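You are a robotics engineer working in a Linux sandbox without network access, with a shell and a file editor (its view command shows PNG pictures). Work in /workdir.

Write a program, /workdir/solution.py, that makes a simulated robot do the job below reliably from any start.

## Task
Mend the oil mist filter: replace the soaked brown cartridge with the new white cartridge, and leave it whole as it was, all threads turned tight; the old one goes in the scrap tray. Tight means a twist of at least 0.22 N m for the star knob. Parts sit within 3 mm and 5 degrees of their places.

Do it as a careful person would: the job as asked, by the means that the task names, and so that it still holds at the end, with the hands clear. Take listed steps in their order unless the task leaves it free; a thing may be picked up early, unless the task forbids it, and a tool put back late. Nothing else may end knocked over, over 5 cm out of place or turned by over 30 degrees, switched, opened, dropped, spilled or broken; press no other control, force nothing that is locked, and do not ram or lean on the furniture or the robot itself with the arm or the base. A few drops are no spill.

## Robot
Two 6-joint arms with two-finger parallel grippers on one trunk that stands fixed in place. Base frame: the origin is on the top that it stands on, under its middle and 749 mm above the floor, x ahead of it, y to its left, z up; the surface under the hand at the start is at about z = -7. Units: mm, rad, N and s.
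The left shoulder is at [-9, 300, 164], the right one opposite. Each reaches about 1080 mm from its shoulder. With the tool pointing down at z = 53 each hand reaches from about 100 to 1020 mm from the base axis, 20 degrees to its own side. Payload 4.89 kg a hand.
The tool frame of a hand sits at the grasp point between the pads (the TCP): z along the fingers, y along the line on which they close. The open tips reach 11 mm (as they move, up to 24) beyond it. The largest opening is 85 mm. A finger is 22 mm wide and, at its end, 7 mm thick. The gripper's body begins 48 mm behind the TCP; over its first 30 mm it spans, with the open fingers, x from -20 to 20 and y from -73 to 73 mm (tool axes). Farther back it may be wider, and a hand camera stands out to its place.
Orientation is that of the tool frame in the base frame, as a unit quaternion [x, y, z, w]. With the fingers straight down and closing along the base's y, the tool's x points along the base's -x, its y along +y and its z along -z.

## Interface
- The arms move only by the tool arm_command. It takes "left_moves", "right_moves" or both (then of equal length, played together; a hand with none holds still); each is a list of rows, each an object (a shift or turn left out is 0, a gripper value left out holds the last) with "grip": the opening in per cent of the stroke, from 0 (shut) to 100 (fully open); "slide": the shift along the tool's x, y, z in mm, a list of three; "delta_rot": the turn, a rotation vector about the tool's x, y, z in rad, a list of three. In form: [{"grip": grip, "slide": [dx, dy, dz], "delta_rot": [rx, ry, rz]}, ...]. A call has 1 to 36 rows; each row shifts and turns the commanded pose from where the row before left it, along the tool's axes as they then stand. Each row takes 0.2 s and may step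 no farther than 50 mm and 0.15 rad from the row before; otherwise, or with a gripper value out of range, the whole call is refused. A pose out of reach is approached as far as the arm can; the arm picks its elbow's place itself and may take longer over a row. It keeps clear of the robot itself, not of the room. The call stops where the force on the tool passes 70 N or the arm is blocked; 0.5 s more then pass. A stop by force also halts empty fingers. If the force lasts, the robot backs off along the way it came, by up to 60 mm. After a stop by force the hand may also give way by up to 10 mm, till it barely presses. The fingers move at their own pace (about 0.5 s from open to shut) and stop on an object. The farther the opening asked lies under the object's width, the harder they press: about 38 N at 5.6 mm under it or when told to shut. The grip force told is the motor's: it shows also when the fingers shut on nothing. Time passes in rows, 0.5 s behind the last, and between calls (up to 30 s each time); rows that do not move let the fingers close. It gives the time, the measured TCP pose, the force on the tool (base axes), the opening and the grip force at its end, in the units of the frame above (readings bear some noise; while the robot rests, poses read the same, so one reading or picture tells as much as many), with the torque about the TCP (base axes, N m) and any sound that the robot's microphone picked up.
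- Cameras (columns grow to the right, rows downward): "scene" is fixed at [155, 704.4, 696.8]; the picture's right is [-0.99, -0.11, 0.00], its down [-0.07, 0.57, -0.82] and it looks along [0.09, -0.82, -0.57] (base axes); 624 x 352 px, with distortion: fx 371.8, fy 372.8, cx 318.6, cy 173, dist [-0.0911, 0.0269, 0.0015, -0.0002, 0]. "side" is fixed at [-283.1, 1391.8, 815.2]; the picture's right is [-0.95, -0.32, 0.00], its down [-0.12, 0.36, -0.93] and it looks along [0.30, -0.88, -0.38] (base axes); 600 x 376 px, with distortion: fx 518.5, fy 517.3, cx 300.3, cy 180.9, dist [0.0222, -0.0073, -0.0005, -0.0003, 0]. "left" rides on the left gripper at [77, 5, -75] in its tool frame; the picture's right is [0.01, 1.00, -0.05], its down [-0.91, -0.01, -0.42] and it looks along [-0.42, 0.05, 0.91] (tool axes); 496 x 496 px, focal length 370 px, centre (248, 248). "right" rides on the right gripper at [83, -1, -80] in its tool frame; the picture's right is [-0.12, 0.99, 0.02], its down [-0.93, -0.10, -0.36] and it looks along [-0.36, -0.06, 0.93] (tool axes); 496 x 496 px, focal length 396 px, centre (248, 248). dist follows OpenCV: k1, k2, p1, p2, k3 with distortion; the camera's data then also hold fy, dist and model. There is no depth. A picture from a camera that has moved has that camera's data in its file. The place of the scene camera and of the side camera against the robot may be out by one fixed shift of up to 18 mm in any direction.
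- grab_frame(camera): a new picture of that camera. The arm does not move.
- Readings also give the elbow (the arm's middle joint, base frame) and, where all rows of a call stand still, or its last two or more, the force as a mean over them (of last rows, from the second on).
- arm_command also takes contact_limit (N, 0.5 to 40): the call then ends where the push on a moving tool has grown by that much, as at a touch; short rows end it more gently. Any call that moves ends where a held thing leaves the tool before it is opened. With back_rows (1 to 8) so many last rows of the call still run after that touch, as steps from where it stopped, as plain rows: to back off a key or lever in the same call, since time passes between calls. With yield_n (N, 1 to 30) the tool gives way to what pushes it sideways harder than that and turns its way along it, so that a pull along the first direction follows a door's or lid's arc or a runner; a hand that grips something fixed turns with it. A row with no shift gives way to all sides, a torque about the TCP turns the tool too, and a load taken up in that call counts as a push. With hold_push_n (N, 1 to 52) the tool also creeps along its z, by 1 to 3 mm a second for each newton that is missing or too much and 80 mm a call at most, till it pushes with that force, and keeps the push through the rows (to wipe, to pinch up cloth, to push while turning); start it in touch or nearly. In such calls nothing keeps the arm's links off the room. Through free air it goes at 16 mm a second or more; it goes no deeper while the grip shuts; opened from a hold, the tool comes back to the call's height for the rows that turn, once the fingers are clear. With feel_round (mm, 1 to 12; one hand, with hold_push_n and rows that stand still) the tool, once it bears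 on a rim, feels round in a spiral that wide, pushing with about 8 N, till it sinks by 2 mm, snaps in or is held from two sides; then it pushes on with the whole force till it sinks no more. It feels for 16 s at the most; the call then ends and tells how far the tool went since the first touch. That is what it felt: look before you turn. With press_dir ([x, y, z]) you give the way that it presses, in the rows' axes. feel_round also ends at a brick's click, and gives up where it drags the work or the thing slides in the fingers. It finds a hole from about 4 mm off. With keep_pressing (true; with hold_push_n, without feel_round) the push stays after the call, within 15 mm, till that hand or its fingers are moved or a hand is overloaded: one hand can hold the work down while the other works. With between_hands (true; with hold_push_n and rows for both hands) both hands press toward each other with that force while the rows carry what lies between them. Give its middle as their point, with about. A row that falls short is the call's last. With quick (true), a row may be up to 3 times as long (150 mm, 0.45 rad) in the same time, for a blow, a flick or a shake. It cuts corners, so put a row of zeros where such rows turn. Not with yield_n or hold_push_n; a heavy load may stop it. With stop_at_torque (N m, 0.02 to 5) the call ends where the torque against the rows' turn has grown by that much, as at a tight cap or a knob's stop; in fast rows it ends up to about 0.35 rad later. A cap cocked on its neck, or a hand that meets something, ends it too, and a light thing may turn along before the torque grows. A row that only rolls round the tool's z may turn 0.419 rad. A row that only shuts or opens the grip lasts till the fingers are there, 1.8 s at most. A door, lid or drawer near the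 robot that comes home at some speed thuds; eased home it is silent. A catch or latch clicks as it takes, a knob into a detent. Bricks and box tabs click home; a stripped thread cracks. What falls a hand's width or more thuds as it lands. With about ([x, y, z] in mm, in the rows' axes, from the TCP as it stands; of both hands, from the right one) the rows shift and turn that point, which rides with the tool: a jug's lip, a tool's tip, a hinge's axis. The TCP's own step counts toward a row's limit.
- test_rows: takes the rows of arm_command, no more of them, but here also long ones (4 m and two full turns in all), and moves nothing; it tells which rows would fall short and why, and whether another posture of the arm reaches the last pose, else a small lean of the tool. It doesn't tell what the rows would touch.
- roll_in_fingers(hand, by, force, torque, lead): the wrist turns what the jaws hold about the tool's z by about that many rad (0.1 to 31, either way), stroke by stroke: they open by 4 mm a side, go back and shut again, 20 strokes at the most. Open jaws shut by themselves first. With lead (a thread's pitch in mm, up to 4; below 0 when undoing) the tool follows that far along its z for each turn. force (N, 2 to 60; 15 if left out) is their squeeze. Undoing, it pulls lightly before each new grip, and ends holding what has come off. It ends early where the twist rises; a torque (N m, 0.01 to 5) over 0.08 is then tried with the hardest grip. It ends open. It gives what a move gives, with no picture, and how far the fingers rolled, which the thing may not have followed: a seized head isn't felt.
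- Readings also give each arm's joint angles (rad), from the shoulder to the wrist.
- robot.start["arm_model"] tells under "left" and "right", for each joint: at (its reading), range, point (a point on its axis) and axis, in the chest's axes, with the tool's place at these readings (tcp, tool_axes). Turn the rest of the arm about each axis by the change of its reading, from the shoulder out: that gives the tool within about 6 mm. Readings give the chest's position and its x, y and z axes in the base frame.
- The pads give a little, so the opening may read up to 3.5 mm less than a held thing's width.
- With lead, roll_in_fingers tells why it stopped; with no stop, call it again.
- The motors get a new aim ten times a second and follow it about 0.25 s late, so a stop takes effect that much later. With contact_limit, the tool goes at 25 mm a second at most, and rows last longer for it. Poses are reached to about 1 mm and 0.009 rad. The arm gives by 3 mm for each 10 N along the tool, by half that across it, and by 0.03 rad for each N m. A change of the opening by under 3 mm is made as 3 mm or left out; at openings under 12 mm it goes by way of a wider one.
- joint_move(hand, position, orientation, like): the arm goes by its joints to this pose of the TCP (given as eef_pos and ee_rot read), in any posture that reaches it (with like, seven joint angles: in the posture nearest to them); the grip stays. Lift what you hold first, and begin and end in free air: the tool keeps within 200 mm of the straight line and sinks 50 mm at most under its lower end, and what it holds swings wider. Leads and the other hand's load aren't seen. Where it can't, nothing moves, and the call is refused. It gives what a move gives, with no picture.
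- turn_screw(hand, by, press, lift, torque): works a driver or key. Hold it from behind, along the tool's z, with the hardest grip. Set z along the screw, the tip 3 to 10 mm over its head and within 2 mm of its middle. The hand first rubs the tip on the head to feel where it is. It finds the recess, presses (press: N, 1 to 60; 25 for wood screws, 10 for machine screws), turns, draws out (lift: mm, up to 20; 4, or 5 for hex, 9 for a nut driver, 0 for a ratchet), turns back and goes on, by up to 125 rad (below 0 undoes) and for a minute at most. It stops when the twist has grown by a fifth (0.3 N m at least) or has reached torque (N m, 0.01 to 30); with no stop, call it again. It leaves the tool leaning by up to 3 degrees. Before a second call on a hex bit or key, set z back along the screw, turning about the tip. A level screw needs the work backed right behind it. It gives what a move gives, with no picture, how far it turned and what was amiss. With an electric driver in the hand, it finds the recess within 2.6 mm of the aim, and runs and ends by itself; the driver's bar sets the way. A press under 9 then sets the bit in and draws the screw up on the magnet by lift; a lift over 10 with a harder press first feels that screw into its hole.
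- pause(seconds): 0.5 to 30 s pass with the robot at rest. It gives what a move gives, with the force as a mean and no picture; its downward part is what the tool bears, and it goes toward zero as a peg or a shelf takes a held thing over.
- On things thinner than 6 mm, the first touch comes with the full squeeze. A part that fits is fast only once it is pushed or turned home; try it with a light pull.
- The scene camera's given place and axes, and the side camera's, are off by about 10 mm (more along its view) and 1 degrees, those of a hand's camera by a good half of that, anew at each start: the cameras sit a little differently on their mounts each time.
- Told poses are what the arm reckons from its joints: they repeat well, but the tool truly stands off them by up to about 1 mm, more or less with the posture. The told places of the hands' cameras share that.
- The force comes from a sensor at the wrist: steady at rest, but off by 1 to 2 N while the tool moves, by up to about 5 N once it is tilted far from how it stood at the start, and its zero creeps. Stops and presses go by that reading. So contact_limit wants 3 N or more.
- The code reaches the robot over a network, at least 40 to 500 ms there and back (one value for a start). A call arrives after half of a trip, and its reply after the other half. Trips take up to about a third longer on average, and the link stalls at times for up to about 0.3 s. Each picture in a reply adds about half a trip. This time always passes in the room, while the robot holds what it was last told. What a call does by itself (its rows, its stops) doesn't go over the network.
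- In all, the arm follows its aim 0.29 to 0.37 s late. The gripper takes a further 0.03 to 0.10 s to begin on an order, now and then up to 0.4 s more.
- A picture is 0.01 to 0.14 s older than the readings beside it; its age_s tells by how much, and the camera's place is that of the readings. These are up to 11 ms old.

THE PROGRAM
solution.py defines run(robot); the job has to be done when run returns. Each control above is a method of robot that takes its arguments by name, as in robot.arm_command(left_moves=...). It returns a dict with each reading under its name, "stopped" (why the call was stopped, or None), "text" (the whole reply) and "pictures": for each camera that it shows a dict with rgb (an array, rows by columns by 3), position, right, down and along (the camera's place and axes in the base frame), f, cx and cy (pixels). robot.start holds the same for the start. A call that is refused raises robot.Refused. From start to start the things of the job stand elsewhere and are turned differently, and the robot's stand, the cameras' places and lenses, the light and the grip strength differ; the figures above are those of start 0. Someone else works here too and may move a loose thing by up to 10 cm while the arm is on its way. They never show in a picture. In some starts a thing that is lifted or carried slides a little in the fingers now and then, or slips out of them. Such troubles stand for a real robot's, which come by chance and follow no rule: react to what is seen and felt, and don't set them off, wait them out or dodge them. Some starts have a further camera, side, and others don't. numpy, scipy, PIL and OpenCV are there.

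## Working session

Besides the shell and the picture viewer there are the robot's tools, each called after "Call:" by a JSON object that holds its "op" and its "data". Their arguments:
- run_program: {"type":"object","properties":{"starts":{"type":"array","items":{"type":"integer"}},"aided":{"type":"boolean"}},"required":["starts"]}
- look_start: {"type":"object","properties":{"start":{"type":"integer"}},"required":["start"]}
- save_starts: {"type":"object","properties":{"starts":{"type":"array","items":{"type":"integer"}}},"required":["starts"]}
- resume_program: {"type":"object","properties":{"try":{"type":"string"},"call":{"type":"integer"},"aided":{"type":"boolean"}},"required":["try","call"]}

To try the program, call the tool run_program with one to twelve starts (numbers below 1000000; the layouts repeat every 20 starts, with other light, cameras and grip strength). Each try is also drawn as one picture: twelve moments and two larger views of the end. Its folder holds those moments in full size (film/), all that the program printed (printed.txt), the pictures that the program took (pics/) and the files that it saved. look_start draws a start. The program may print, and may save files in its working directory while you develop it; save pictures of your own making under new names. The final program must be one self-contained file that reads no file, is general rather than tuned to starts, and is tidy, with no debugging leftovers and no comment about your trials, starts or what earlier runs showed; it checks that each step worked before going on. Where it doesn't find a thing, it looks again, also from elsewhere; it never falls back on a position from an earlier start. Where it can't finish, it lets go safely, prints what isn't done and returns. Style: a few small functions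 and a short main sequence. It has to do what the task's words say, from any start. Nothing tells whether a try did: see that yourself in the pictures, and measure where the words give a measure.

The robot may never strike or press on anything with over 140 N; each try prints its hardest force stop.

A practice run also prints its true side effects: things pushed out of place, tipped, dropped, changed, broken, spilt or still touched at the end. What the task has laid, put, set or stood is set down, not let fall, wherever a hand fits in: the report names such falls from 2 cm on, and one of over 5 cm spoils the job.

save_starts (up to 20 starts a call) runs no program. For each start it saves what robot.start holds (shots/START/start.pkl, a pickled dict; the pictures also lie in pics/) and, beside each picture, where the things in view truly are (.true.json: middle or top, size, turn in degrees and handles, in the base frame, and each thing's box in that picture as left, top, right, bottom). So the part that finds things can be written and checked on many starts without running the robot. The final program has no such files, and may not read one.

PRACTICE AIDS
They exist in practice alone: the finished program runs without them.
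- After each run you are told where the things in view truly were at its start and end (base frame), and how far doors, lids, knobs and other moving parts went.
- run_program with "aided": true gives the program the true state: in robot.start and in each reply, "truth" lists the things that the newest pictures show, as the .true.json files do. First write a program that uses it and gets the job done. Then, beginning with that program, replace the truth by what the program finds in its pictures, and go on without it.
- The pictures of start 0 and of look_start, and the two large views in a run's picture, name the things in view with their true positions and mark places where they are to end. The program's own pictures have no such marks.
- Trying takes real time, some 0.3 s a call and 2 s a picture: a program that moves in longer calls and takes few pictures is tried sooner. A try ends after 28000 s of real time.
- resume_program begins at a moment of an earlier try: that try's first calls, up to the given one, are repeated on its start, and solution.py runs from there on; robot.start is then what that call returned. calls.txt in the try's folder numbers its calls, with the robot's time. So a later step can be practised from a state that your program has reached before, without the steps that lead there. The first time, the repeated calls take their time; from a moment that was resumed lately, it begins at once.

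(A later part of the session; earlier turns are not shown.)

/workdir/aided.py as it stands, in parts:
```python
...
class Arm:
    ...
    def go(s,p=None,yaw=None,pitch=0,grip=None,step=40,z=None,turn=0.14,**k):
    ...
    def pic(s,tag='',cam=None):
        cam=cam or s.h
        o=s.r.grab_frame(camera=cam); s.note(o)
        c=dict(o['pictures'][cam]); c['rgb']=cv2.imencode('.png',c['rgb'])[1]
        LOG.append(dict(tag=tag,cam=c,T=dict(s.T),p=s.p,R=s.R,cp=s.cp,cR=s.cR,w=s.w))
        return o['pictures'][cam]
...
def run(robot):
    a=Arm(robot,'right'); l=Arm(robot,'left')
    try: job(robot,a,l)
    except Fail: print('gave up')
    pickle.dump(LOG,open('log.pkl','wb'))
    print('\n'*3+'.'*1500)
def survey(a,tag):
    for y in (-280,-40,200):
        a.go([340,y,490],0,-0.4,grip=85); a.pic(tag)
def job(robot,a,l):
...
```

Call:
{"op": "run_program", "data": {"starts": [0,2,3,4,7,9,11,12,13,15,17,19], "aided": true}}

```text
start 0: the program ran to its end; ended at 13 s after 7 calls; force stops 0; side effects: none; picture: runs/009_start0/film.png
truly, at the start (base frame, mm): white cartridge middle [299.0, 1.0, 29.0], turned -2.0 degrees; brass retainer middle [223.0, -114.0, 134.0], turned -105.0 degrees; filter hood middle [223.0, -114.0, 111.0], turned -105.0 degrees; star knob middle [223.0, -114.0, 185.0], turned 47.0 degrees; soaked brown cartridge middle [223.0, -114.0, 88.0], turned -105.0 degrees; mist scrap top [227.0, 164.0, -3.0], turned -65.0 degrees; leaflet middle [454.0, -66.0, 120.0], turned -106.0 degrees
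truly, at the end (base frame, mm): white cartridge middle [299.0, 1.0, 29.0], turned -2.0 degrees; brass retainer middle [223.0, -114.0, 134.0], turned -105.0 degrees; filter hood middle [223.0, -114.0, 111.0], turned -105.0 degrees; star knob middle [223.0, -114.0, 185.0], turned 47.0 degrees; soaked brown cartridge middle [223.0, -114.0, 88.0], turned -105.0 degrees; mist scrap top [227.0, 164.0, -3.0], turned -65.0 degrees
FAIL t 13.4 p [339.3 158.8 489. ] d [ -0.7 -41.2  -1. ] yaw 0 w 85.3 gf 0.0 F [ 0.3 -1.4  1.3] T [0.2, -0.03, -0.07] [] 
['right hand out of reach, approached as far as the arm can: row 6 (row 6: joint 3 at its end (1 is at the shoulder); short by 41.0 mm and 0.0 rad)']
gave up



............................................................................................................................................................................................................................................................................................................................................................................................................................................................................................................................................................................................................................................................................................................................................................................................................................................................................................................................................................................................................................................................................................................................................................................................................................................................................................................................................................................................................................................................................................................................................................

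start 2: the program ran to its end; ended at 13 s after 7 calls; force stops 0; side effects: none; picture: runs/009_start2/film.png
truly, at the start (base frame, mm): white cartridge middle [302.0, -229.0, 28.0], turned -166.0 degrees; brass retainer middle [295.0, -79.0, 136.0], turned -60.0 degrees; filter hood middle [295.0, -79.0, 112.0], turned -60.0 degrees; star knob middle [295.0, -79.0, 189.0], turned 128.0 degrees; soaked brown cartridge middle [295.0, -79.0, 88.0], turned -60.0 degrees; mist scrap top [110.0, 208.0, -6.0], turned -75.0 degrees; leaflet middle [448.0, 95.0, 115.0], turned -61.0 degrees
truly, at the end (base frame, mm): white cartridge middle [302.0, -229.0, 28.0], turned -166.0 degrees; brass retainer middle [295.0, -79.0, 136.0], turned -60.0 degrees; filter hood middle [295.0, -79.0, 112.0], turned -60.0 degrees; star knob middle [295.0, -79.0, 189.0], turned 128.0 degrees; soaked brown cartridge middle [295.0, -79.0, 88.0], turned -60.0 degrees; mist scrap top [110.0, 208.0, -6.0], turned -75.0 degrees; leaflet middle [448.0, 95.0, 115.0], turned -61.0 degrees
FAIL t 13.3 p [339.2 159.6 489.1] d [ -0.8 -40.4  -0.9] yaw 0 w 85.2 gf 0.1 F [0.  0.6 1.4] T [-0.06, -0.1, 0.06] [] 
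['right hand out of reach, approached as far as the arm can: row 6 (row 6: joint 3 at its end (1 is at the shoulder); short by 41.0 mm and 0.0 rad)']
gave up



............................................................................................................................................................................................................................................................................................................................................................................................................................................................................................................................................................................................................................................................................................................................................................................................................................................................................................................................................................................................................................................................................................................................................................................................................................................................................................................................................................................................................................................................................................................................................................

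start 3: the program ran to its end; ended at 13 s after 7 calls; force stops 0; side effects: none; picture: runs/009_start3/film.png
truly, at the start (base frame, mm): white cartridge middle [273.0, 50.0, 33.0], turned -49.0 degrees; brass retainer middle [256.0, -78.0, 138.0], turned -82.0 degrees; filter hood middle [256.0, -78.0, 115.0], turned -82.0 degrees; star knob middle [256.0, -78.0, 188.0], turned -129.0 degrees; soaked brown cartridge middle [256.0, -78.0, 92.0], turned -82.0 degrees; mist scrap top [150.0, 187.0, 1.0], turned 92.0 degrees; leaflet middle [473.0, -71.0, 124.0], turned -74.0 degrees
truly, at the end (base frame, mm): white cartridge middle [273.0, 50.0, 33.0], turned -49.0 degrees; brass retainer middle [256.0, -78.0, 138.0], turned -82.0 degrees; filter hood middle [256.0, -78.0, 115.0], turned -82.0 degrees; star knob middle [256.0, -78.0, 188.0], turned -129.0 degrees; soaked brown cartridge middle [256.0, -78.0, 92.0], turned -82.0 degrees; mist scrap top [150.0, 187.0, 1.0], turned 92.0 degrees
FAIL t 12.8 p [339.7 159.4 489. ] d [ -0.3 -40.6  -1. ] yaw 0 w 85.1 gf 0.2 F [-1.  -0.8  1.8] T [0.11, -0.25, -0.04] [] 
['right hand out of reach, approached as far as the arm can: row 6 (row 6: joint 3 at its end (1 is at the shoulder); short by 41.0 mm and 0.0 rad)']
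gave up



............................................................................................................................................................................................................................................................................................................................................................................................................................................................................................................................................................................................................................................................................................................................................................................................................................................................................................................................................................................................................................................................................................................................................................................................................................................................................................................................................................................................................................................................................................................................................................

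start 4: the program ran to its end; ended at 14 s after 7 calls; force stops 0; side effects: none; picture: runs/009_start4/film.png
truly, at the start (base frame, mm): white cartridge middle [251.0, 8.0, 25.0], turned -66.0 degrees; brass retainer middle [247.0, -120.0, 119.0], turned -102.0 degrees; filter hood middle [247.0, -120.0, 98.0], turned -102.0 degrees; star knob middle [247.0, -120.0, 163.0], turned -102.0 degrees; soaked brown cartridge middle [247.0, -120.0, 77.0], turned -102.0 degrees; mist scrap top [278.0, 239.0, -4.0], turned -89.0 degrees; leaflet middle [473.0, -254.0, 126.0], turned -100.0 degrees; scrap tray middle [278.0, 239.0, 6.0], turned -89.0 degrees
truly, at the end (base frame, mm): white cartridge middle [251.0, 8.0, 25.0], turned -66.0 degrees; brass retainer middle [247.0, -120.0, 119.0], turned -102.0 degrees; filter hood middle [247.0, -120.0, 98.0], turned -102.0 degrees; star knob middle [247.0, -120.0, 163.0], turned -102.0 degrees; soaked brown cartridge middle [247.0, -120.0, 77.0], turned -102.0 degrees; mist scrap top [278.0, 239.0, -4.0], turned -89.0 degrees
FAIL t 13.6 p [339.3 159.4 488.9] d [ -0.7 -40.6  -1.1] yaw 0 w 85.2 gf 0.0 F [ 1.6 -0.4 -0.2] T [0.06, 0.19, -0.06] [] 
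['right hand out of reach, approached as far as the arm can: row 6 (row 6: joint 3 at its end (1 is at the shoulder); short by 41.0 mm and 0.0 rad)']
gave up



............................................................................................................................................................................................................................................................................................................................................................................................................................................................................................................................................................................................................................................................................................................................................................................................................................................................................................................................................................................................................................................................................................................................................................................................................................................................................................................................................................................................................................................................................................................................................................

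start 7: the program ran to its end; ended at 12 s after 7 calls; force stops 0; side effects: none; picture: runs/009_start7/film.png
truly, at the start (base frame, mm): white cartridge middle [417.0, -78.0, 26.0], turned -3.0 degrees; brass retainer middle [324.0, -72.0, 120.0], turned -78.0 degrees; filter hood middle [324.0, -72.0, 99.0], turned -78.0 degrees; star knob middle [324.0, -72.0, 164.0], turned -78.0 degrees; soaked brown cartridge middle [324.0, -72.0, 79.0], turned -78.0 degrees; mist scrap top [290.0, 137.0, -2.0], turned 99.0 degrees; leaflet middle [570.0, -48.0, 131.0], turned -78.0 degrees
truly, at the end (base frame, mm): white cartridge middle [417.0, -78.0, 26.0], turned -3.0 degrees; brass retainer middle [324.0, -72.0, 120.0], turned -78.0 degrees; filter hood middle [324.0, -72.0, 99.0], turned -78.0 degrees; star knob middle [324.0, -72.0, 164.0], turned -78.0 degrees; soaked brown cartridge middle [324.0, -72.0, 79.0], turned -78.0 degrees; mist scrap top [290.0, 137.0, -2.0], turned 99.0 degrees
FAIL t 12.1 p [338.1 159.2 489. ] d [ -1.9 -40.8  -1. ] yaw 0 w 85.1 gf 0.1 F [-0.3 -1.1  1.2] T [0.09, -0.14, -0.09] [] 
['right hand out of reach, approached as far as the arm can: row 6 (row 6: joint 3 at its end (1 is at the shoulder); short by 41.0 mm and 0.0 rad)']
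gave up



............................................................................................................................................................................................................................................................................................................................................................................................................................................................................................................................................................................................................................................................................................................................................................................................................................................................................................................................................................................................................................................................................................................................................................................................................................................................................................................................................................................................................................................................................................................................................................

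start 9: the program ran to its end; ended at 14 s after 7 calls; force stops 0; side effects: none; picture: runs/009_start9/film.png
truly, at the start (base frame, mm): white cartridge middle [165.0, -78.0, 35.0], turned -111.0 degrees; brass retainer middle [316.0, -147.0, 143.0], turned -103.0 degrees; filter hood middle [316.0, -147.0, 119.0], turned -103.0 degrees; star knob middle [316.0, -147.0, 196.0], turned -77.0 degrees; soaked brown cartridge middle [316.0, -147.0, 95.0], turned -103.0 degrees; mist scrap top [404.0, 68.0, 1.0], turned 23.0 degrees; leaflet middle [584.0, -189.0, 139.0], turned -102.0 degrees; scrap tray middle [404.0, 68.0, 12.0], turned 23.0 degrees
truly, at the end (base frame, mm): white cartridge middle [165.0, -78.0, 35.0], turned -111.0 degrees; brass retainer middle [316.0, -147.0, 143.0], turned -103.0 degrees; filter hood middle [316.0, -147.0, 119.0], turned -103.0 degrees; star knob middle [316.0, -147.0, 196.0], turned -77.0 degrees; soaked brown cartridge middle [316.0, -147.0, 95.0], turned -103.0 degrees; mist scrap top [404.0, 68.0, 1.0], turned 23.0 degrees
FAIL t 13.7 p [339.7 159.1 489.1] d [ -0.3 -40.9  -0.9] yaw 0 w 85.2 gf 0.1 F [ 0.5 -0.1 -1.2] T [0.05, 0.12, -0.04] [] 
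['right hand out of reach, approached as far as the arm can: row 6 (row 6: joint 3 at its end (1 is at the shoulder); short by 41.0 mm and 0.0 rad)']
gave up



............................................................................................................................................................................................................................................................................................................................................................................................................................................................................................................................................................................................................................................................................................................................................................................................................................................................................................................................................................................................................................................................................................................................................................................................................................................................................................................................................................................................................................................................................................................................................................

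start 11: the program ran to its end; ended at 12 s after 7 calls; force stops 0; side effects: none; picture: runs/009_start11/film.png
truly, at the start (base frame, mm): white cartridge middle [330.0, 32.0, 28.0], turned -55.0 degrees; brass retainer middle [194.0, -139.0, 122.0], turned -93.0 degrees; filter hood middle [194.0, -139.0, 102.0], turned -93.0 degrees; star knob middle [194.0, -139.0, 166.0], turned -93.0 degrees; soaked brown cartridge middle [194.0, -139.0, 81.0], turned -93.0 degrees; mist scrap top [175.0, 218.0, -1.0], turned -93.0 degrees; leaflet middle [423.0, -266.0, 129.0], turned -97.0 degrees
truly, at the end (base frame, mm): white cartridge middle [330.0, 32.0, 28.0], turned -55.0 degrees; brass retainer middle [194.0, -139.0, 122.0], turned -93.0 degrees; filter hood middle [194.0, -139.0, 102.0], turned -93.0 degrees; star knob middle [194.0, -139.0, 166.0], turned -93.0 degrees; soaked brown cartridge middle [194.0, -139.0, 81.0], turned -93.0 degrees; mist scrap top [175.0, 218.0, -1.0], turned -93.0 degrees
FAIL t 12.4 p [339.5 159.2 489.1] d [ -0.5 -40.8  -0.9] yaw 0 w 85.2 gf 0.1 F [-0.3 -0.1 -1.3] T [0.01, -0.01, -0.03] ['head pan, tilt: [0.185, 1.042]'] 
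['right hand out of reach, approached as far as the arm can: row 6 (row 6: joint 3 at its end (1 is at the shoulder); short by 41.0 mm and 0.0 rad)']
gave up



............................................................................................................................................................................................................................................................................................................................................................................................................................................................................................................................................................................................................................................................................................................................................................................................................................................................................................................................................................................................................................................................................................................................................................................................................................................................................................................................................................................................................................................................................................................................................................

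start 12: the program ran to its end; ended at 12 s after 7 calls; force stops 0; side effects: none; picture: runs/009_start12/film.png
truly, at the start (base frame, mm): white cartridge middle [220.0, 65.0, 33.0], turned 126.0 degrees; brass retainer middle [330.0, -99.0, 140.0], turned -84.0 degrees; filter hood middle [330.0, -99.0, 116.0], turned -84.0 degrees; star knob middle [330.0, -99.0, 191.0], turned -48.0 degrees; soaked brown cartridge middle [330.0, -99.0, 93.0], turned -84.0 degrees; mist scrap top [276.0, 222.0, 0.0], turned -94.0 degrees; leaflet middle [523.0, -7.0, 130.0], turned -89.0 degrees
truly, at the end (base frame, mm): white cartridge middle [220.0, 65.0, 33.0], turned 126.0 degrees; brass retainer middle [330.0, -99.0, 140.0], turned -84.0 degrees; filter hood middle [330.0, -99.0, 116.0], turned -84.0 degrees; star knob middle [330.0, -99.0, 191.0], turned -48.0 degrees; soaked brown cartridge middle [330.0, -99.0, 93.0], turned -84.0 degrees; mist scrap top [276.0, 222.0, 0.0], turned -94.0 degrees
FAIL t 11.6 p [339.  159.5 488.9] d [ -1.  -40.5  -1.1] yaw 0 w 85.2 gf 0.1 F [-0.5 -1.4 -1.7] T [0.16, 0.03, -0.07] [] 
['right hand out of reach, approached as far as the arm can: row 6 (row 6: joint 3 at its end (1 is at the shoulder); short by 41.0 mm and 0.0 rad)']
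gave up



............................................................................................................................................................................................................................................................................................................................................................................................................................................................................................................................................................................................................................................................................................................................................................................................................................................................................................................................................................................................................................................................................................................................................................................................................................................................................................................................................................................................................................................................................................................................................................

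start 13: the program ran to its end; ended at 17 s after 7 calls; force stops 0; side effects: none; picture: runs/009_start13/film.png
truly, at the start (base frame, mm): white cartridge middle [196.0, -19.0, 27.0], turned -133.0 degrees; brass retainer middle [293.0, -171.0, 122.0], turned -102.0 degrees; filter hood middle [293.0, -171.0, 101.0], turned -102.0 degrees; star knob middle [293.0, -171.0, 167.0], turned 104.0 degrees; soaked brown cartridge middle [293.0, -171.0, 80.0], turned -102.0 degrees; mist scrap top [339.0, 183.0, -3.0], turned -104.0 degrees; leaflet middle [473.0, -266.0, 127.0], turned -99.0 degrees; scrap tray middle [339.0, 183.0, 8.0], turned -104.0 degrees
truly, at the end (base frame, mm): white cartridge middle [196.0, -19.0, 27.0], turned -133.0 degrees; brass retainer middle [293.0, -171.0, 122.0], turned -102.0 degrees; filter hood middle [293.0, -171.0, 101.0], turned -102.0 degrees; star knob middle [293.0, -171.0, 167.0], turned 104.0 degrees; soaked brown cartridge middle [293.0, -171.0, 80.0], turned -102.0 degrees; mist scrap top [339.0, 183.0, -3.0], turned -104.0 degrees
FAIL t 16.3 p [339.8 159.3 489.6] d [ -0.2 -40.7  -0.4] yaw 0 w 85.2 gf 0.0 F [-0.2  1.   0.4] T [-0.09, -0.06, 0.08] [] 
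['right hand out of reach, approached as far as the arm can: row 6 (row 6: joint 3 at its end (1 is at the shoulder); short by 41.0 mm and 0.0 rad)']
gave up



............................................................................................................................................................................................................................................................................................................................................................................................................................................................................................................................................................................................................................................................................................................................................................................................................................................................................................................................................................................................................................................................................................................................................................................................................................................................................................................................................................................................................................................................................................................................................................

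start 15: the program ran to its end; ended at 12 s after 7 calls; force stops 0; side effects: none; picture: runs/009_start15/film.png
truly, at the start (base frame, mm): white cartridge middle [121.0, 56.0, 30.0], turned -34.0 degrees; brass retainer middle [291.0, -96.0, 125.0], turned -84.0 degrees; filter hood middle [291.0, -96.0, 104.0], turned -84.0 degrees; star knob middle [291.0, -96.0, 173.0], turned 48.0 degrees; soaked brown cartridge middle [291.0, -96.0, 83.0], turned -84.0 degrees; mist scrap top [238.0, 244.0, 0.0], turned -81.0 degrees; leaflet middle [490.0, -156.0, 122.0], turned -77.0 degrees
truly, at the end (base frame, mm): white cartridge middle [121.0, 56.0, 30.0], turned -34.0 degrees; brass retainer middle [291.0, -96.0, 125.0], turned -84.0 degrees; filter hood middle [291.0, -96.0, 104.0], turned -84.0 degrees; star knob middle [291.0, -96.0, 173.0], turned 48.0 degrees; soaked brown cartridge middle [291.0, -96.0, 83.0], turned -84.0 degrees; mist scrap top [238.0, 244.0, 0.0], turned -81.0 degrees
FAIL t 12.2 p [338.1 159.  489. ] d [ -1.9 -41.   -1. ] yaw 0 w 85.2 gf 0.2 F [0.4 0.7 0.3] T [-0.08, 0.07, 0.05] [] 
['right hand out of reach, approached as far as the arm can: row 6 (row 6: joint 3 at its end (1 is at the shoulder); short by 41.0 mm and 0.0 rad)']
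gave up



............................................................................................................................................................................................................................................................................................................................................................................................................................................................................................................................................................................................................................................................................................................................................................................................................................................................................................................................................................................................................................................................................................................................................................................................................................................................................................................................................................................................................................................................................................................................................................

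start 17: the program ran to its end; ended at 13 s after 7 calls; force stops 0; side effects: none; picture: runs/009_start17/film.png
truly, at the start (base frame, mm): white cartridge middle [232.0, -54.0, 32.0], turned 168.0 degrees; brass retainer middle [360.0, -77.0, 125.0], turned -90.0 degrees; filter hood middle [360.0, -77.0, 105.0], turned -90.0 degrees; star knob middle [360.0, -77.0, 169.0], turned -90.0 degrees; soaked brown cartridge middle [360.0, -77.0, 84.0], turned -90.0 degrees; mist scrap top [375.0, 87.0, 4.0], turned 91.0 degrees; scrap tray middle [375.0, 87.0, 16.0], turned 91.0 degrees
truly, at the end (base frame, mm): white cartridge middle [232.0, -54.0, 32.0], turned 168.0 degrees; brass retainer middle [360.0, -77.0, 125.0], turned -90.0 degrees; filter hood middle [360.0, -77.0, 105.0], turned -90.0 degrees; star knob middle [360.0, -77.0, 169.0], turned -90.0 degrees; soaked brown cartridge middle [360.0, -77.0, 84.0], turned -90.0 degrees; mist scrap top [375.0, 87.0, 4.0], turned 91.0 degrees
FAIL t 13.4 p [339.  160.2 488.5] d [ -1.  -39.8  -1.5] yaw 0 w 85.1 gf 0.1 F [-0.1 -1.   1.1] T [0.11, -0.07, -0.04] [] 
['right hand out of reach, approached as far as the arm can: row 6 (row 6: joint 3 at its end (1 is at the shoulder); short by 40.0 mm and 0.0 rad)']
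gave up



............................................................................................................................................................................................................................................................................................................................................................................................................................................................................................................................................................................................................................................................................................................................................................................................................................................................................................................................................................................................................................................................................................................................................................................................................................................................................................................................................................................................................................................................................................................................................................

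start 19: the program ran to its end; ended at 14 s after 7 calls; force stops 0; side effects: none; picture: runs/009_start19/film.png
truly, at the start (base frame, mm): white cartridge middle [184.0, -67.0, 28.0], turned -28.0 degrees; brass retainer middle [321.0, -130.0, 125.0], turned -97.0 degrees; filter hood middle [321.0, -130.0, 104.0], turned -97.0 degrees; star knob middle [321.0, -130.0, 173.0], turned -107.0 degrees; soaked brown cartridge middle [321.0, -130.0, 83.0], turned -97.0 degrees; mist scrap top [365.0, 112.0, -1.0], turned 158.0 degrees; leaflet middle [595.0, -89.0, 134.0], turned -98.0 degrees; scrap tray middle [365.0, 112.0, 10.0], turned 158.0 degrees
truly, at the end (base frame, mm): white cartridge middle [184.0, -67.0, 28.0], turned -28.0 degrees; brass retainer middle [321.0, -130.0, 125.0], turned -97.0 degrees; filter hood middle [321.0, -130.0, 104.0], turned -97.0 degrees; star knob middle [321.0, -130.0, 173.0], turned -107.0 degrees; soaked brown cartridge middle [321.0, -130.0, 83.0], turned -97.0 degrees; mist scrap top [365.0, 112.0, -1.0], turned 158.0 degrees
FAIL t 13.5 p [339.7 158.9 488.7] d [ -0.3 -41.1  -1.3] yaw 0 w 85.3 gf 0.1 F [-1.  -0.3  1.6] T [0.02, -0.2, 0.03] [] 
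['right hand out of reach, approached as far as the arm can: row 6 (row 6: joint 3 at its end (1 is at the shoulder); short by 41.0 mm and 0.0 rad)']
gave up



............................................................................................................................................................................................................................................................................................................................................................................................................................................................................................................................................................................................................................................................................................................................................................................................................................................................................................................................................................................................................................................................................................................................................................................................................................................................................................................................................................................................................................................................................................................................................................
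```

```bash
cd /workdir; python3 - <<'E'
s=open('aided.py').read()
s=s.replace("    print('\\n'*3+'.'*1500)\n","")
s=s.replace("LOG=[]\n","LOG=[]\nimport builtins\ndef print(*a):\n    with open('log.txt','a') as f: builtins.print(*a,file=f)\n")
s=s.replace("""    for y in (-280,-40,200):
        a.go([340,y,490],0,-0.4,grip=85); a.pic(tag)""","""    for x,y,yaw in ((340,-280,0),(330,-50,0),(310,170,0.6)):
        a.go([x,y,470],yaw,-0.3,grip=85); a.pic(tag)""")
open('aided.py','w').write(s)
E
cp aided.py solution.py
```

```text
(no output)
```

Call:
{"op": "run_program", "data": {"starts": [9], "aided": true}}

```text
start 9: the program ran to its end; ended at 515 s after 282 calls; force stops 0; side effects: none; picture: runs/010_start9/film.png
truly, at the start (base frame, mm): white cartridge middle [165.0, -78.0, 35.0], turned -111.0 degrees; brass retainer middle [316.0, -147.0, 143.0], turned -103.0 degrees; filter hood middle [316.0, -147.0, 119.0], turned -103.0 degrees; star knob middle [316.0, -147.0, 196.0], turned -77.0 degrees; soaked brown cartridge middle [316.0, -147.0, 95.0], turned -103.0 degrees; mist scrap top [404.0, 68.0, 1.0], turned 23.0 degrees; leaflet middle [584.0, -189.0, 139.0], turned -102.0 degrees; scrap tray middle [404.0, 68.0, 12.0], turned 23.0 degrees
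truly, at the end (base frame, mm): white cartridge middle [316.0, -147.0, 95.0], turned -140.0 degrees; brass retainer middle [316.0, -147.0, 143.0], turned -164.0 degrees; filter hood middle [316.0, -147.0, 119.0], turned -161.0 degrees; star knob middle [316.0, -147.0, 193.0], turned -88.0 degrees; soaked brown cartridge middle [403.0, 69.0, 39.0], turned -51.0 degrees; mist scrap top [404.0, 68.0, 1.0], turned 23.0 degrees; leaflet middle [584.0, -189.0, 139.0], turned -102.0 degrees; scrap tray middle [404.0, 68.0, 12.0], turned 23.0 degrees
```

```bash
cd /workdir; cat > f.sh <<'E'
sed -E "s/stopped in row//; s/\(right hand\): the//; s/ p \[[^]]*\]//; s/ gf [0-9.]*//; s/'\| TRUE', //; s/force on the tool changed by as mu//; s/  */ /g" $1
E
d=$(ls -d runs/* | tail -1); sh f.sh $d/log.txt | grep -E "^(TEST|touch|pull|mounted|knob|screw|rolled|tight| pause|FAIL|SLIP|LANDED|\[)"
```

```text
TEST {'stopped': None, 'text': "right hand would fall short: row 3 (row 3: the arm would meet the robot's body; short by 5.0 mm and 0.0 rad; no clear posture reaches the last pose from here; it does with the tool turned by [-0.192, -0.175, 0.0] rad about the base axes)", 'right hand would fall short': "row 3 (row 3: the arm would meet the robot's body; short by 5.0 mm and 0.0 rad; no clear posture reaches the last pose from here; it does with the tool turned by [-0.192, -0.175, 0.0] rad about the base axes)", 'truth': [{'name': 'white cartridge', 'centre': [165.0, -78.0, 35.0], 'size': [56.0, 55.0, 75.0], 'yaw': -111.0, 'tilt': 0, 'foot_top_z': [-2.0, 73.0]}, {'name': 'brass retainer', 'centre': [316.0, -147.0, 143.0], 'size': [52.0, 52.0, 19.0], 'yaw': -103.0, 'tilt': 0, 'foot_top_z': [133.0, 152.0]}, {'name': 'filter hood', 'centre': [316.0, -147.0, 119.0], 'size': [82.0, 82.0,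 123.0], 'yaw': -103.0, 'tilt': 0, 'foot_top_z': [58.0, 180.0]}, {'name': 'star knob', 'centre': [316.0, -147.0, 196.0], 'size': [43.0, 43.0, 26.0], 'yaw': -77.0, 'tilt': 0, 'foot_top_z': [183.0, 209.0]}, {'name': 'soaked brown cartridge', 'centre': [316.0, -147.0, 95.0], 'size': [56.0, 55.0, 75.0], 'yaw': -103.0, 'tilt': 0, 'foot_top_z': [58.0, 133.0]}, {'name': 'mist scrap', 'top': [404.0, 68.0, 1.0], 'size': [147.0, 110.0], 'yaw': 23.0}, {'name': 'leaflet', 'centre': [584.0, -189.0, 139.0], 'size': [447.0, 205.0, 282.0], 'yaw': -102.0, 'tilt': 0, 'foot_top_z': [-2.0, 280.0]}, {'name': 'scrap tray', 'centre': [404.0, 68.0, 12.0], 'size': [153.0, 116.0, 28.0], 'yaw': 23.0, 'tilt': 0, 'foot_top_z': [-2.0, 26.0]}], 'pictures': {}}
TEST {'stopped': None, 'text': 'every row is in reach', 'every row is in reach': '', 'truth': [{'name': 'white cartridge', 'centre': [165.0, -78.0, 35.0], 'size': [56.0, 55.0, 75.0], 'yaw': -111.0, 'tilt': 0, 'foot_top_z': [-2.0, 73.0]}, {'name': 'brass retainer', 'centre': [316.0, -147.0, 143.0], 'size': [52.0, 52.0, 19.0], 'yaw': -103.0, 'tilt': 0, 'foot_top_z': [133.0, 152.0]}, {'name': 'filter hood', 'centre': [316.0, -147.0, 119.0], 'size': [82.0, 82.0, 123.0], 'yaw': -103.0, 'tilt': 0, 'foot_top_z': [58.0, 180.0]}, {'name': 'star knob', 'centre': [316.0, -147.0, 196.0], 'size': [43.0, 43.0, 26.0], 'yaw': -77.0, 'tilt': 0, 'foot_top_z': [183.0, 209.0]}, {'name': 'soaked brown cartridge', 'centre': [316.0, -147.0, 95.0], 'size': [56.0, 55.0, 75.0], 'yaw': -103.0, 'tilt': 0, 'foot_top_z': [58.0, 133.0]}, {'name': 'mist scrap', 'top': [404.0, 68.0, 1.0], 'size': [147.0, 110.0], 'yaw': 23.0}, {'name': 'leaflet', 'centre': [584.0, -189.0, 139.0], 'size': [447.0, 205.0, 282.0], 'yaw': -102.0, 'tilt': 0, 'foot_top_z': [-2.0, 280.0]}, {'name': 'scrap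 tray', 'centre': [404.0, 68.0, 12.0], 'size': [153.0, 116.0, 28.0], 'yaw': 23.0, 'tilt': 0, 'foot_top_z': [-2.0, 26.0]}], 'pictures': {}}
touch t 35.2 d [0.2 0.1 0. ] yaw 1.5 w 0.0 F [ 0.2 -0.2 0.9] T [0.03, 0.02, -0.01] [' 8 c'] ([316.0, -147.0, 196.0], [-0.2, -0.1, -37.4], -77.0, 0)
pull t 50.6 d [ 0.9 -0.4 -2.4] yaw 2.32 w 42.7 F [ 1.9 -3.1 -4.9] T [0.05, 0.0, -0.05] [] ([316.0, -147.0, 197.0], [-0.9, 0.4, -16.4], 163.0, 0)
pull t 62.5 d [ 0.7 -0.5 -2.8] yaw 2.32 w 42.7 F [ 2.3 -2.2 -7.4] T [-0.14, -0.17, -0.03] [] ([316.0, -147.0, 198.0], [-0.7, 0.5, -15.9], 43.0, 0)
pull t 74.2 d [ 0.9 -0.7 -2.3] yaw 2.32 w 42.7 F [ 6.4 -1.6 -5.2] T [0.06, -0.03, -0.07] [] ([316.0, -147.0, 199.0], [-0.9, 0.7, -16.2], -77.0, 0)
pull t 86.4 d [ 0.8 -0.6 -2.4] yaw 2.32 w 42.7 F [ 1.7 -2.6 -7.2] T [0.03, -0.17, -0.04] [] ([316.0, -147.0, 200.0], [-0.8, 0.6, -16.0], 164.0, 0)
pull t 98.5 d [ 0.7 -0.5 -2.2] yaw 2.32 w 42.7 F [ 6.1 -2. -5.7] T [0.08, 0.1, -0.02] [] ([316.0, -147.0, 201.0], [-0.7, 0.5, -16.0], 44.0, 0)
pull t 110.7 d [ 0.8 -0.8 -2.1] yaw 2.32 w 42.7 F [ 1.6 -2.8 -4.9] T [0.03, -0.05, -0.03] [] ([316.0, -147.0, 202.0], [-0.8, 0.8, -16.0], -76.0, 0)
pull t 122.8 d [0.5 0. 0.1] yaw 2.32 w 42.7 F [-0.3 0.1 -0.4] T [0.02, -0.03, -0.03] [] ([316.0, -146.0, 204.0], [-0.5, 1.0, -17.0], 164.0, 0)
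mounted 0.1 t 255.1 d [ 0.4 -0.1 0. ] yaw 0 w 55.9 F [ 0.1 -0.4 0.8] T [0.03, -0.03, -0.04] [' 36 '] ([317.0, -147.0, 95.0], [0.6, 0.1, -48.8], -140.0, 0)
mounted 0.3 t 286.3 d [ 0.6 -0.3 0. ] yaw 0 w 22.8 F [0.3 0.1 0.4] T [-0.05, -0.02, 0.01] [' 19 '] ([316.0, -147.0, 143.0], [-0.6, 0.3, -18.9], -164.0, 0)
mounted -0.4 t 319.9 d [ 0. -0.1 0. ] yaw 0 w 37.9 F [ 0.3 -0.4 0.9] T [0.01, 0.01, -0.03] [' 36 '] ([316.0, -147.0, 119.0], [0.0, 0.1, -70.3], -161.0, 0)
knob on 0.3 t 354.1 d [-0.9 -0.3 0. ] yaw 2.8 w 42.7 F [ 0.3 -0.3 0.1] T [0.03, 0.01, -0.02] [' 17 '] ([313.0, -147.0, 202.0], [-2.1, 0.3, -16.2], -170.0, 0)
screw t 361.5 d [1.3 0.2 1.1] yaw -2.44 w 42.7 F [6. 1. 0.7] T [0.08, -0.15, 0.02] [] ([316.0, -147.0, 201.0], [-1.3, -0.2, -16.3], -110.0, 0)
screw t 377.4 d [-0.6 -1.2 -0.1] yaw -2.44 w 42.7 F [ 0.4 -3. -0.1] T [-0.04, 0.03, 0.01] [] ([316.0, -147.0, 200.0], [0.6, 1.2, -16.1], -50.0, 0)
screw t 392.4 d [-0.3 -1.2 0.1] yaw -2.44 w 42.7 F [ 0.3 -2.4 0.2] T [-0.06, 0.04, 0.0] [] ([316.0, -147.0, 199.0], [0.3, 1.2, -16.1], 10.0, 0)
screw t 407.7 d [-0.2 -1.2 0.1] yaw -2.44 w 42.7 F [ 0.2 -3. -0.2] T [-0.04, 0.03, 0.01] [] ([316.0, -147.0, 198.0], [0.2, 1.2, -16.1], 70.0, 0)
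screw t 422.8 d [-0.5 -0.9 -0.1] yaw -2.44 w 42.7 F [ 0.3 -3.7 0.1] T [0.02, 0.0, 0.01] [] ([316.0, -147.0, 197.0], [0.5, 0.9, -15.9], 130.0, 0)
screw t 438.7 d [-0.2 -1.1 -0.1] yaw -2.44 w 42.7 F [ 0.1 -3.5 0.2] T [0.06, -0.05, -0.01] [] ([316.0, -147.0, 196.0], [0.2, 1.1, -15.7], -171.0, 0)
screw t 453.8 d [ 0. -0.8 0.3] yaw -2.44 w 42.7 F [ 0.3 -2.8 0.7] T [0.01, 0.01, 0.01] [] ([316.0, -147.0, 195.0], [0.0, 0.8, -15.9], -111.0, 0)
screw t 468.9 d [ 0. -0.7 0.2] yaw -2.44 w 42.7 F [ 0.7 -3.2 0.8] T [0.03, -0.01, 0.0] [] ([316.0, -147.0, 193.0], [0.0, 0.7, -17.0], -51.0, 0)
screw t 479.5 d [0. 0. 0.] yaw 2.3 w 42.7 F [-2.6 -1. 4. ] T [-0.06, 0.15, -0.39] [' 5 torque grew by the amount asked; th'] ([316.0, -147.0, 193.0], [0.2, -0.3, -17.0], -80.0, 0)
rolled t 492.1 d [0. 0. 0.] yaw 2.26 w 63.1 F [0.1 0. 0. ] T [0.0, 0.01, -0.04] ['fingers rolled: 0.0', 'strokes: 2', 'stopped: the twist at the wrist rose to the torque asked for'] ([316.0, -147.0, 193.0], [-0.2, -0.4, -15.9], -84.0, 0)
['fingers rolled: 0.0', 'strokes: 2', 'stopped: the twist at the wrist rose to the torque asked for']
tight t 495.2 d [-0.1 -0.1 0. ] yaw 2.23 w 42.7 F [-1.9 -1.9 3.3] T [-0.12, 0.0, 0.47] [] ([316.0, -147.0, 193.0], [-0.1, -0.3, -15.9], -85.0, 0)
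 pause t 496.9 d [-0.1 -0.1 -0.2] yaw 2.23 w 42.7 F [ 1.7 0.9 -0.2] T [-0.36, 0.59, 0.12] [] ([316.0, -147.0, 193.0], [-0.1, -0.3, -15.7], -85.0, 0)
tight t 497.9 d [-0.1 0. -0.3] yaw 2.2 w 42.7 F [-2.8 -2.1 2.5] T [0.1, -0.17, 0.55] [] ([316.0, -147.0, 193.0], [-0.1, -0.4, -15.6], -86.0, 0)
 pause t 499.6 d [-0.1 0. -0.5] yaw 2.2 w 42.7 F [-1.8 -0.5 0. ] T [0.38, -0.79, 0.26] [] ([316.0, -147.0, 193.0], [-0.1, -0.4, -15.4], -86.0, 0)
tight t 500.8 d [-0.2 0. -0.6] yaw 2.17 w 42.7 F [ 4.4 2.5 -0.7] T [-0.17, 0.26, 0.66] [] ([316.0, -147.0, 193.0], [0.0, -0.4, -15.3], -86.0, 0)
 pause t 502.4 d [-0.2 0. -0.5] yaw 2.17 w 42.7 F [-2.2 -0.7 0.3] T [0.34, -0.5, 0.3] [] ([316.0, -147.0, 193.0], [0.0, -0.4, -15.4], -86.0, 0)
tight t 503.5 d [-0.2 0.1 -0.5] yaw 2.14 w 42.7 F [-0.1 -0.4 -0.3] T [0.3, -0.45, 0.53] [] ([316.0, -147.0, 193.0], [0.0, -0.5, -15.4], -87.0, 0)
 pause t 505.1 d [-0.2 0.1 -0.4] yaw 2.14 w 42.7 F [ 2.8 1.7 -0.5] T [-0.34, 0.69, 0.09] [] ([316.0, -147.0, 193.0], [0.0, -0.5, -15.5], -87.0, 0)
tight t 506.2 d [-0.3 0.2 -0.4] yaw 2.11 w 42.7 F [-0.1 -0.3 -0.6] T [0.25, -0.42, 0.58] [] ([316.0, -147.0, 193.0], [0.1, -0.6, -15.5], -87.0, 0)
 pause t 507.8 d [-0.3 0.2 -0.4] yaw 2.11 w 42.7 F [ 3.3 2.9 -2.3] T [-0.11, -0.23, 0.29] [] ([316.0, -147.0, 193.0], [0.1, -0.6, -15.5], -87.0, 0)
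tight t 509.8 d [-0.3 0.4 -0.2] yaw 2.08 w 42.7 F [-2.2 -1.1 0. ] T [0.1, -0.07, 0.41] [] ([316.0, -147.0, 193.0], [0.1, -0.8, -15.7], -88.0, 0)
 pause t 511.5 d [-0.3 0.4 -0.3] yaw 2.08 w 42.7 F [2.4 2.9 0. ] T [-0.45, 0.55, 0.0] [] ([316.0, -147.0, 193.0], [0.1, -0.8, -15.6], -88.0, 0)
```

Call:
{"op": "run_program", "data": {"starts": [0,2,3,4,7,11,12,13,15,17,19,5], "aided": true}}

```text
start 0: the program ran to its end; ended at 489 s after 278 calls; force stops 0; side effects: none; picture: runs/011_start0/film.png
truly, at the start (base frame, mm): white cartridge middle [299.0, 1.0, 29.0], turned -2.0 degrees; brass retainer middle [223.0, -114.0, 134.0], turned -105.0 degrees; filter hood middle [223.0, -114.0, 111.0], turned -105.0 degrees; star knob middle [223.0, -114.0, 185.0], turned 47.0 degrees; soaked brown cartridge middle [223.0, -114.0, 88.0], turned -105.0 degrees; mist scrap top [227.0, 164.0, -3.0], turned -65.0 degrees; leaflet middle [454.0, -66.0, 120.0], turned -106.0 degrees
truly, at the end (base frame, mm): white cartridge middle [223.0, -114.0, 88.0], turned -30.0 degrees; brass retainer middle [223.0, -114.0, 134.0], turned -163.0 degrees; filter hood middle [223.0, -114.0, 111.0], turned -163.0 degrees; star knob middle [223.0, -114.0, 183.0], turned -82.0 degrees; soaked brown cartridge middle [226.0, 164.0, 33.0], turned -53.0 degrees; mist scrap top [227.0, 164.0, -3.0], turned -65.0 degrees; leaflet middle [454.0, -66.0, 120.0], turned -106.0 degrees; scrap tray middle [227.0, 164.0, 8.0], turned -65.0 degrees

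start 2: the program ran to its end; ended at 498 s after 272 calls; force stops 0; side effects: none; picture: runs/011_start2/film.png
truly, at the start (base frame, mm): white cartridge middle [302.0, -229.0, 28.0], turned -166.0 degrees; brass retainer middle [295.0, -79.0, 136.0], turned -60.0 degrees; filter hood middle [295.0, -79.0, 112.0], turned -60.0 degrees; star knob middle [295.0, -79.0, 189.0], turned 128.0 degrees; soaked brown cartridge middle [295.0, -79.0, 88.0], turned -60.0 degrees; mist scrap top [110.0, 208.0, -6.0], turned -75.0 degrees; leaflet middle [448.0, 95.0, 115.0], turned -61.0 degrees
truly, at the end (base frame, mm): white cartridge middle [295.0, -79.0, 88.0], turned 166.0 degrees; brass retainer middle [295.0, -79.0, 136.0], turned -116.0 degrees; filter hood middle [295.0, -79.0, 112.0], turned -116.0 degrees; star knob middle [295.0, -79.0, 187.0], turned 164.0 degrees; soaked brown cartridge middle [110.0, 209.0, 32.0], turned -8.0 degrees; mist scrap top [110.0, 208.0, -6.0], turned -75.0 degrees; leaflet middle [448.0, 95.0, 115.0], turned -61.0 degrees; scrap tray middle [110.0, 208.0, 5.0], turned -75.0 degrees

start 3: the program ran to its end; ended at 438 s after 270 calls; force stops 0; side effects: none; picture: runs/011_start3/film.png
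truly, at the start (base frame, mm): white cartridge middle [273.0, 50.0, 33.0], turned -49.0 degrees; brass retainer middle [256.0, -78.0, 138.0], turned -82.0 degrees; filter hood middle [256.0, -78.0, 115.0], turned -82.0 degrees; star knob middle [256.0, -78.0, 188.0], turned -129.0 degrees; soaked brown cartridge middle [256.0, -78.0, 92.0], turned -82.0 degrees; mist scrap top [150.0, 187.0, 1.0], turned 92.0 degrees; leaflet middle [473.0, -71.0, 124.0], turned -74.0 degrees
truly, at the end (base frame, mm): white cartridge middle [256.0, -78.0, 92.0], turned -78.0 degrees; brass retainer middle [256.0, -78.0, 138.0], turned -138.0 degrees; filter hood middle [256.0, -78.0, 115.0], turned -139.0 degrees; star knob middle [256.0, -78.0, 187.0], turned 28.0 degrees; soaked brown cartridge middle [149.0, 188.0, 37.0], turned -30.0 degrees; mist scrap top [150.0, 187.0, 1.0], turned 92.0 degrees; leaflet middle [473.0, -71.0, 124.0], turned -74.0 degrees; scrap tray middle [150.0, 187.0, 11.0], turned 92.0 degrees

start 4: the program ran to its end; ended at 313 s after 193 calls; force stops 0; side effects: mist retainer is still touched; picture: runs/011_start4/film.png
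truly, at the start (base frame, mm): white cartridge middle [251.0, 8.0, 25.0], turned -66.0 degrees; brass retainer middle [247.0, -120.0, 119.0], turned -102.0 degrees; filter hood middle [247.0, -120.0, 98.0], turned -102.0 degrees; star knob middle [247.0, -120.0, 163.0], turned -102.0 degrees; soaked brown cartridge middle [247.0, -120.0, 77.0], turned -102.0 degrees; mist scrap top [278.0, 239.0, -4.0], turned -89.0 degrees; leaflet middle [473.0, -254.0, 126.0], turned -100.0 degrees; scrap tray middle [278.0, 239.0, 6.0], turned -89.0 degrees
truly, at the end (base frame, mm): white cartridge middle [247.0, -120.0, 77.0], turned -94.0 degrees; brass retainer middle [246.0, -120.0, 168.0], turned -161.0 degrees; filter hood middle [300.0, -269.0, 45.0], turned -132.0 degrees; star knob middle [359.0, 60.0, 3.0], turned -30.0 degrees; soaked brown cartridge middle [278.0, 239.0, 29.0], turned -50.0 degrees; mist scrap top [278.0, 239.0, -4.0], turned -89.0 degrees; leaflet middle [473.0, -254.0, 126.0], turned -100.0 degrees; scrap tray middle [278.0, 239.0, 6.0], turned -89.0 degrees

start 7: the program ran to its end; ended at 459 s after 282 calls; force stops 0; side effects: none; picture: runs/011_start7/film.png
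truly, at the start (base frame, mm): white cartridge middle [417.0, -78.0, 26.0], turned -3.0 degrees; brass retainer middle [324.0, -72.0, 120.0], turned -78.0 degrees; filter hood middle [324.0, -72.0, 99.0], turned -78.0 degrees; star knob middle [324.0, -72.0, 164.0], turned -78.0 degrees; soaked brown cartridge middle [324.0, -72.0, 79.0], turned -78.0 degrees; mist scrap top [290.0, 137.0, -2.0], turned 99.0 degrees; leaflet middle [570.0, -48.0, 131.0], turned -78.0 degrees
truly, at the end (base frame, mm): white cartridge middle [325.0, -72.0, 79.0], turned -31.0 degrees; brass retainer middle [324.0, -72.0, 120.0], turned -135.0 degrees; filter hood middle [324.0, -72.0, 99.0], turned -134.0 degrees; star knob middle [324.0, -72.0, 164.0], turned 157.0 degrees; soaked brown cartridge middle [290.0, 137.0, 31.0], turned -25.0 degrees; mist scrap top [290.0, 137.0, -2.0], turned 99.0 degrees; leaflet middle [570.0, -48.0, 131.0], turned -78.0 degrees; scrap tray middle [290.0, 137.0, 10.0], turned 99.0 degrees

start 11: the program ran to its end; ended at 281 s after 193 calls; force stops 0; side effects: mist retainer is still touched; picture: runs/011_start11/film.png
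truly, at the start (base frame, mm): white cartridge middle [330.0, 32.0, 28.0], turned -55.0 degrees; brass retainer middle [194.0, -139.0, 122.0], turned -93.0 degrees; filter hood middle [194.0, -139.0, 102.0], turned -93.0 degrees; star knob middle [194.0, -139.0, 166.0], turned -93.0 degrees; soaked brown cartridge middle [194.0, -139.0, 81.0], turned -93.0 degrees; mist scrap top [175.0, 218.0, -1.0], turned -93.0 degrees; leaflet middle [423.0, -266.0, 129.0], turned -97.0 degrees
truly, at the end (base frame, mm): white cartridge middle [194.0, -139.0, 81.0], turned -84.0 degrees; brass retainer middle [195.0, -139.0, 169.0], turned -151.0 degrees; filter hood middle [211.0, 19.0, 49.0], turned -122.0 degrees; star knob middle [448.0, 19.0, 7.0], turned -30.0 degrees; soaked brown cartridge middle [174.0, 219.0, 32.0], turned -42.0 degrees; mist scrap top [175.0, 218.0, -1.0], turned -93.0 degrees; leaflet middle [441.0, -264.0, 129.0], turned -100.0 degrees; scrap tray middle [175.0, 218.0, 10.0], turned -93.0 degrees

start 12: the program ran to its end; ended at 314 s after 218 calls; force stops 0; side effects: mist hood is still touched; picture: runs/011_start12/film.png
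truly, at the start (base frame, mm): white cartridge middle [220.0, 65.0, 33.0], turned 126.0 degrees; brass retainer middle [330.0, -99.0, 140.0], turned -84.0 degrees; filter hood middle [330.0, -99.0, 116.0], turned -84.0 degrees; star knob middle [330.0, -99.0, 191.0], turned -48.0 degrees; soaked brown cartridge middle [330.0, -99.0, 93.0], turned -84.0 degrees; mist scrap top [276.0, 222.0, 0.0], turned -94.0 degrees; leaflet middle [523.0, -7.0, 130.0], turned -89.0 degrees
truly, at the end (base frame, mm): white cartridge middle [330.0, -99.0, 93.0], turned 98.0 degrees; brass retainer middle [330.0, -99.0, 140.0], turned -137.0 degrees; filter hood middle [331.0, -98.0, 134.0], turned -157.0 degrees; star knob middle [329.0, -260.0, 8.0], turned 32.0 degrees; soaked brown cartridge middle [275.0, 223.0, 37.0], turned -31.0 degrees; mist scrap top [276.0, 222.0, 0.0], turned -94.0 degrees; leaflet middle [523.0, -7.0, 130.0], turned -89.0 degrees; scrap tray middle [276.0, 222.0, 11.0], turned -94.0 degrees

start 13: the program ran to its end; ended at 211 s after 108 calls; force stops 0; side effects: none; picture: runs/011_start13/film.png
truly, at the start (base frame, mm): white cartridge middle [196.0, -19.0, 27.0], turned -133.0 degrees; brass retainer middle [293.0, -171.0, 122.0], turned -102.0 degrees; filter hood middle [293.0, -171.0, 101.0], turned -102.0 degrees; star knob middle [293.0, -171.0, 167.0], turned 104.0 degrees; soaked brown cartridge middle [293.0, -171.0, 80.0], turned -102.0 degrees; mist scrap top [339.0, 183.0, -3.0], turned -104.0 degrees; leaflet middle [473.0, -266.0, 127.0], turned -99.0 degrees; scrap tray middle [339.0, 183.0, 8.0], turned -104.0 degrees
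truly, at the end (base frame, mm): white cartridge middle [196.0, -19.0, 27.0], turned -133.0 degrees; brass retainer middle [293.0, -171.0, 122.0], turned -102.0 degrees; filter hood middle [363.0, 34.0, 30.0], turned 101.0 degrees; star knob middle [139.0, -149.0, 5.0], turned 98.0 degrees; soaked brown cartridge middle [293.0, -171.0, 80.0], turned -102.0 degrees; mist scrap top [339.0, 183.0, -3.0], turned -104.0 degrees; scrap tray middle [339.0, 183.0, 8.0], turned -104.0 degrees; leaflet middle [478.0, -269.0, 127.0], turned -100.0 degrees

start 15: the program ran to its end; ended at 485 s after 288 calls; force stops 0; side effects: none; picture: runs/011_start15/film.png
truly, at the start (base frame, mm): white cartridge middle [121.0, 56.0, 30.0], turned -34.0 degrees; brass retainer middle [291.0, -96.0, 125.0], turned -84.0 degrees; filter hood middle [291.0, -96.0, 104.0], turned -84.0 degrees; star knob middle [291.0, -96.0, 173.0], turned 48.0 degrees; soaked brown cartridge middle [291.0, -96.0, 83.0], turned -84.0 degrees; mist scrap top [238.0, 244.0, 0.0], turned -81.0 degrees; leaflet middle [490.0, -156.0, 122.0], turned -77.0 degrees
truly, at the end (base frame, mm): white cartridge middle [291.0, -96.0, 83.0], turned -63.0 degrees; brass retainer middle [291.0, -96.0, 125.0], turned -139.0 degrees; filter hood middle [291.0, -96.0, 104.0], turned -136.0 degrees; star knob middle [291.0, -96.0, 170.0], turned 78.0 degrees; soaked brown cartridge middle [237.0, 245.0, 34.0], turned -32.0 degrees; mist scrap top [238.0, 244.0, 0.0], turned -81.0 degrees; leaflet middle [490.0, -156.0, 122.0], turned -77.0 degrees; scrap tray middle [238.0, 244.0, 11.0], turned -81.0 degrees

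start 17: the program crashed; ended at 13 s after 8 calls; force stops 0; side effects: none; picture: runs/011_start17/film.png
truly, at the start (base frame, mm): white cartridge middle [232.0, -54.0, 32.0], turned 168.0 degrees; brass retainer middle [360.0, -77.0, 125.0], turned -90.0 degrees; filter hood middle [360.0, -77.0, 105.0], turned -90.0 degrees; star knob middle [360.0, -77.0, 169.0], turned -90.0 degrees; soaked brown cartridge middle [360.0, -77.0, 84.0], turned -90.0 degrees; mist scrap top [375.0, 87.0, 4.0], turned 91.0 degrees; scrap tray middle [375.0, 87.0, 16.0], turned 91.0 degrees
truly, at the end (base frame, mm): white cartridge middle [232.0, -54.0, 32.0], turned 168.0 degrees; brass retainer middle [360.0, -77.0, 125.0], turned -90.0 degrees; filter hood middle [360.0, -77.0, 105.0], turned -90.0 degrees; star knob middle [360.0, -77.0, 169.0], turned -90.0 degrees; soaked brown cartridge middle [360.0, -77.0, 84.0], turned -90.0 degrees; mist scrap top [375.0, 87.0, 4.0], turned 91.0 degrees
Traceback (most recent call last):
  File "solution.py", line 85, in run
    try: job(robot,a,l)
         ~~~^^^^^^^^^^^
  File "solution.py", line 99, in job
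    sp=dict(zip((H,K,B),spots(a))); print('scale',s)
                        ~~~~~^^^
  File "solution.py", line 76, in spots
    th=np.radians(L['yaw']); d=p-L['centre'][:2]; u=abs(d@[np.cos(th),np.sin(th)])-L['size'][0]/2; v=abs(d@[-np.sin(th),np.cos(th)])-L['size'][1]/2
                  ~^^^^^^^
TypeError: 'NoneType' object is not subscriptable

start 19: the program ran to its end; ended at 468 s after 276 calls; force stops 0; side effects: none; picture: runs/011_start19/film.png
truly, at the start (base frame, mm): white cartridge middle [184.0, -67.0, 28.0], turned -28.0 degrees; brass retainer middle [321.0, -130.0, 125.0], turned -97.0 degrees; filter hood middle [321.0, -130.0, 104.0], turned -97.0 degrees; star knob middle [321.0, -130.0, 173.0], turned -107.0 degrees; soaked brown cartridge middle [321.0, -130.0, 83.0], turned -97.0 degrees; mist scrap top [365.0, 112.0, -1.0], turned 158.0 degrees; leaflet middle [595.0, -89.0, 134.0], turned -98.0 degrees; scrap tray middle [365.0, 112.0, 10.0], turned 158.0 degrees
truly, at the end (base frame, mm): white cartridge middle [321.0, -130.0, 83.0], turned -56.0 degrees; brass retainer middle [321.0, -130.0, 125.0], turned -155.0 degrees; filter hood middle [321.0, -130.0, 104.0], turned -156.0 degrees; star knob middle [321.0, -130.0, 171.0], turned 7.0 degrees; soaked brown cartridge middle [364.0, 113.0, 33.0], turned -47.0 degrees; mist scrap top [365.0, 112.0, -1.0], turned 158.0 degrees; leaflet middle [595.0, -89.0, 134.0], turned -98.0 degrees; scrap tray middle [365.0, 112.0, 10.0], turned 158.0 degrees

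start 5: the program ran to its end; ended at 529 s after 307 calls; force stops 0; side effects: none; picture: runs/011_start5/film.png
truly, at the start (base frame, mm): white cartridge middle [229.0, 57.0, 28.0], turned -31.0 degrees; brass retainer middle [270.0, -138.0, 125.0], turned -96.0 degrees; filter hood middle [270.0, -138.0, 104.0], turned -96.0 degrees; star knob middle [270.0, -138.0, 171.0], turned -105.0 degrees; soaked brown cartridge middle [270.0, -138.0, 82.0], turned -96.0 degrees; mist scrap top [277.0, 229.0, -1.0], turned -97.0 degrees; leaflet middle [515.0, -89.0, 120.0], turned -106.0 degrees
truly, at the end (base frame, mm): white cartridge middle [270.0, -138.0, 82.0], turned -59.0 degrees; brass retainer middle [270.0, -138.0, 125.0], turned -157.0 degrees; filter hood middle [270.0, -138.0, 104.0], turned -158.0 degrees; star knob middle [270.0, -138.0, 170.0], turned 104.0 degrees; soaked brown cartridge middle [275.0, 229.0, 33.0], turned -45.0 degrees; mist scrap top [277.0, 229.0, -1.0], turned -97.0 degrees; leaflet middle [515.0, -89.0, 120.0], turned -106.0 degrees; scrap tray middle [277.0, 229.0, 10.0], turned -97.0 degrees
```

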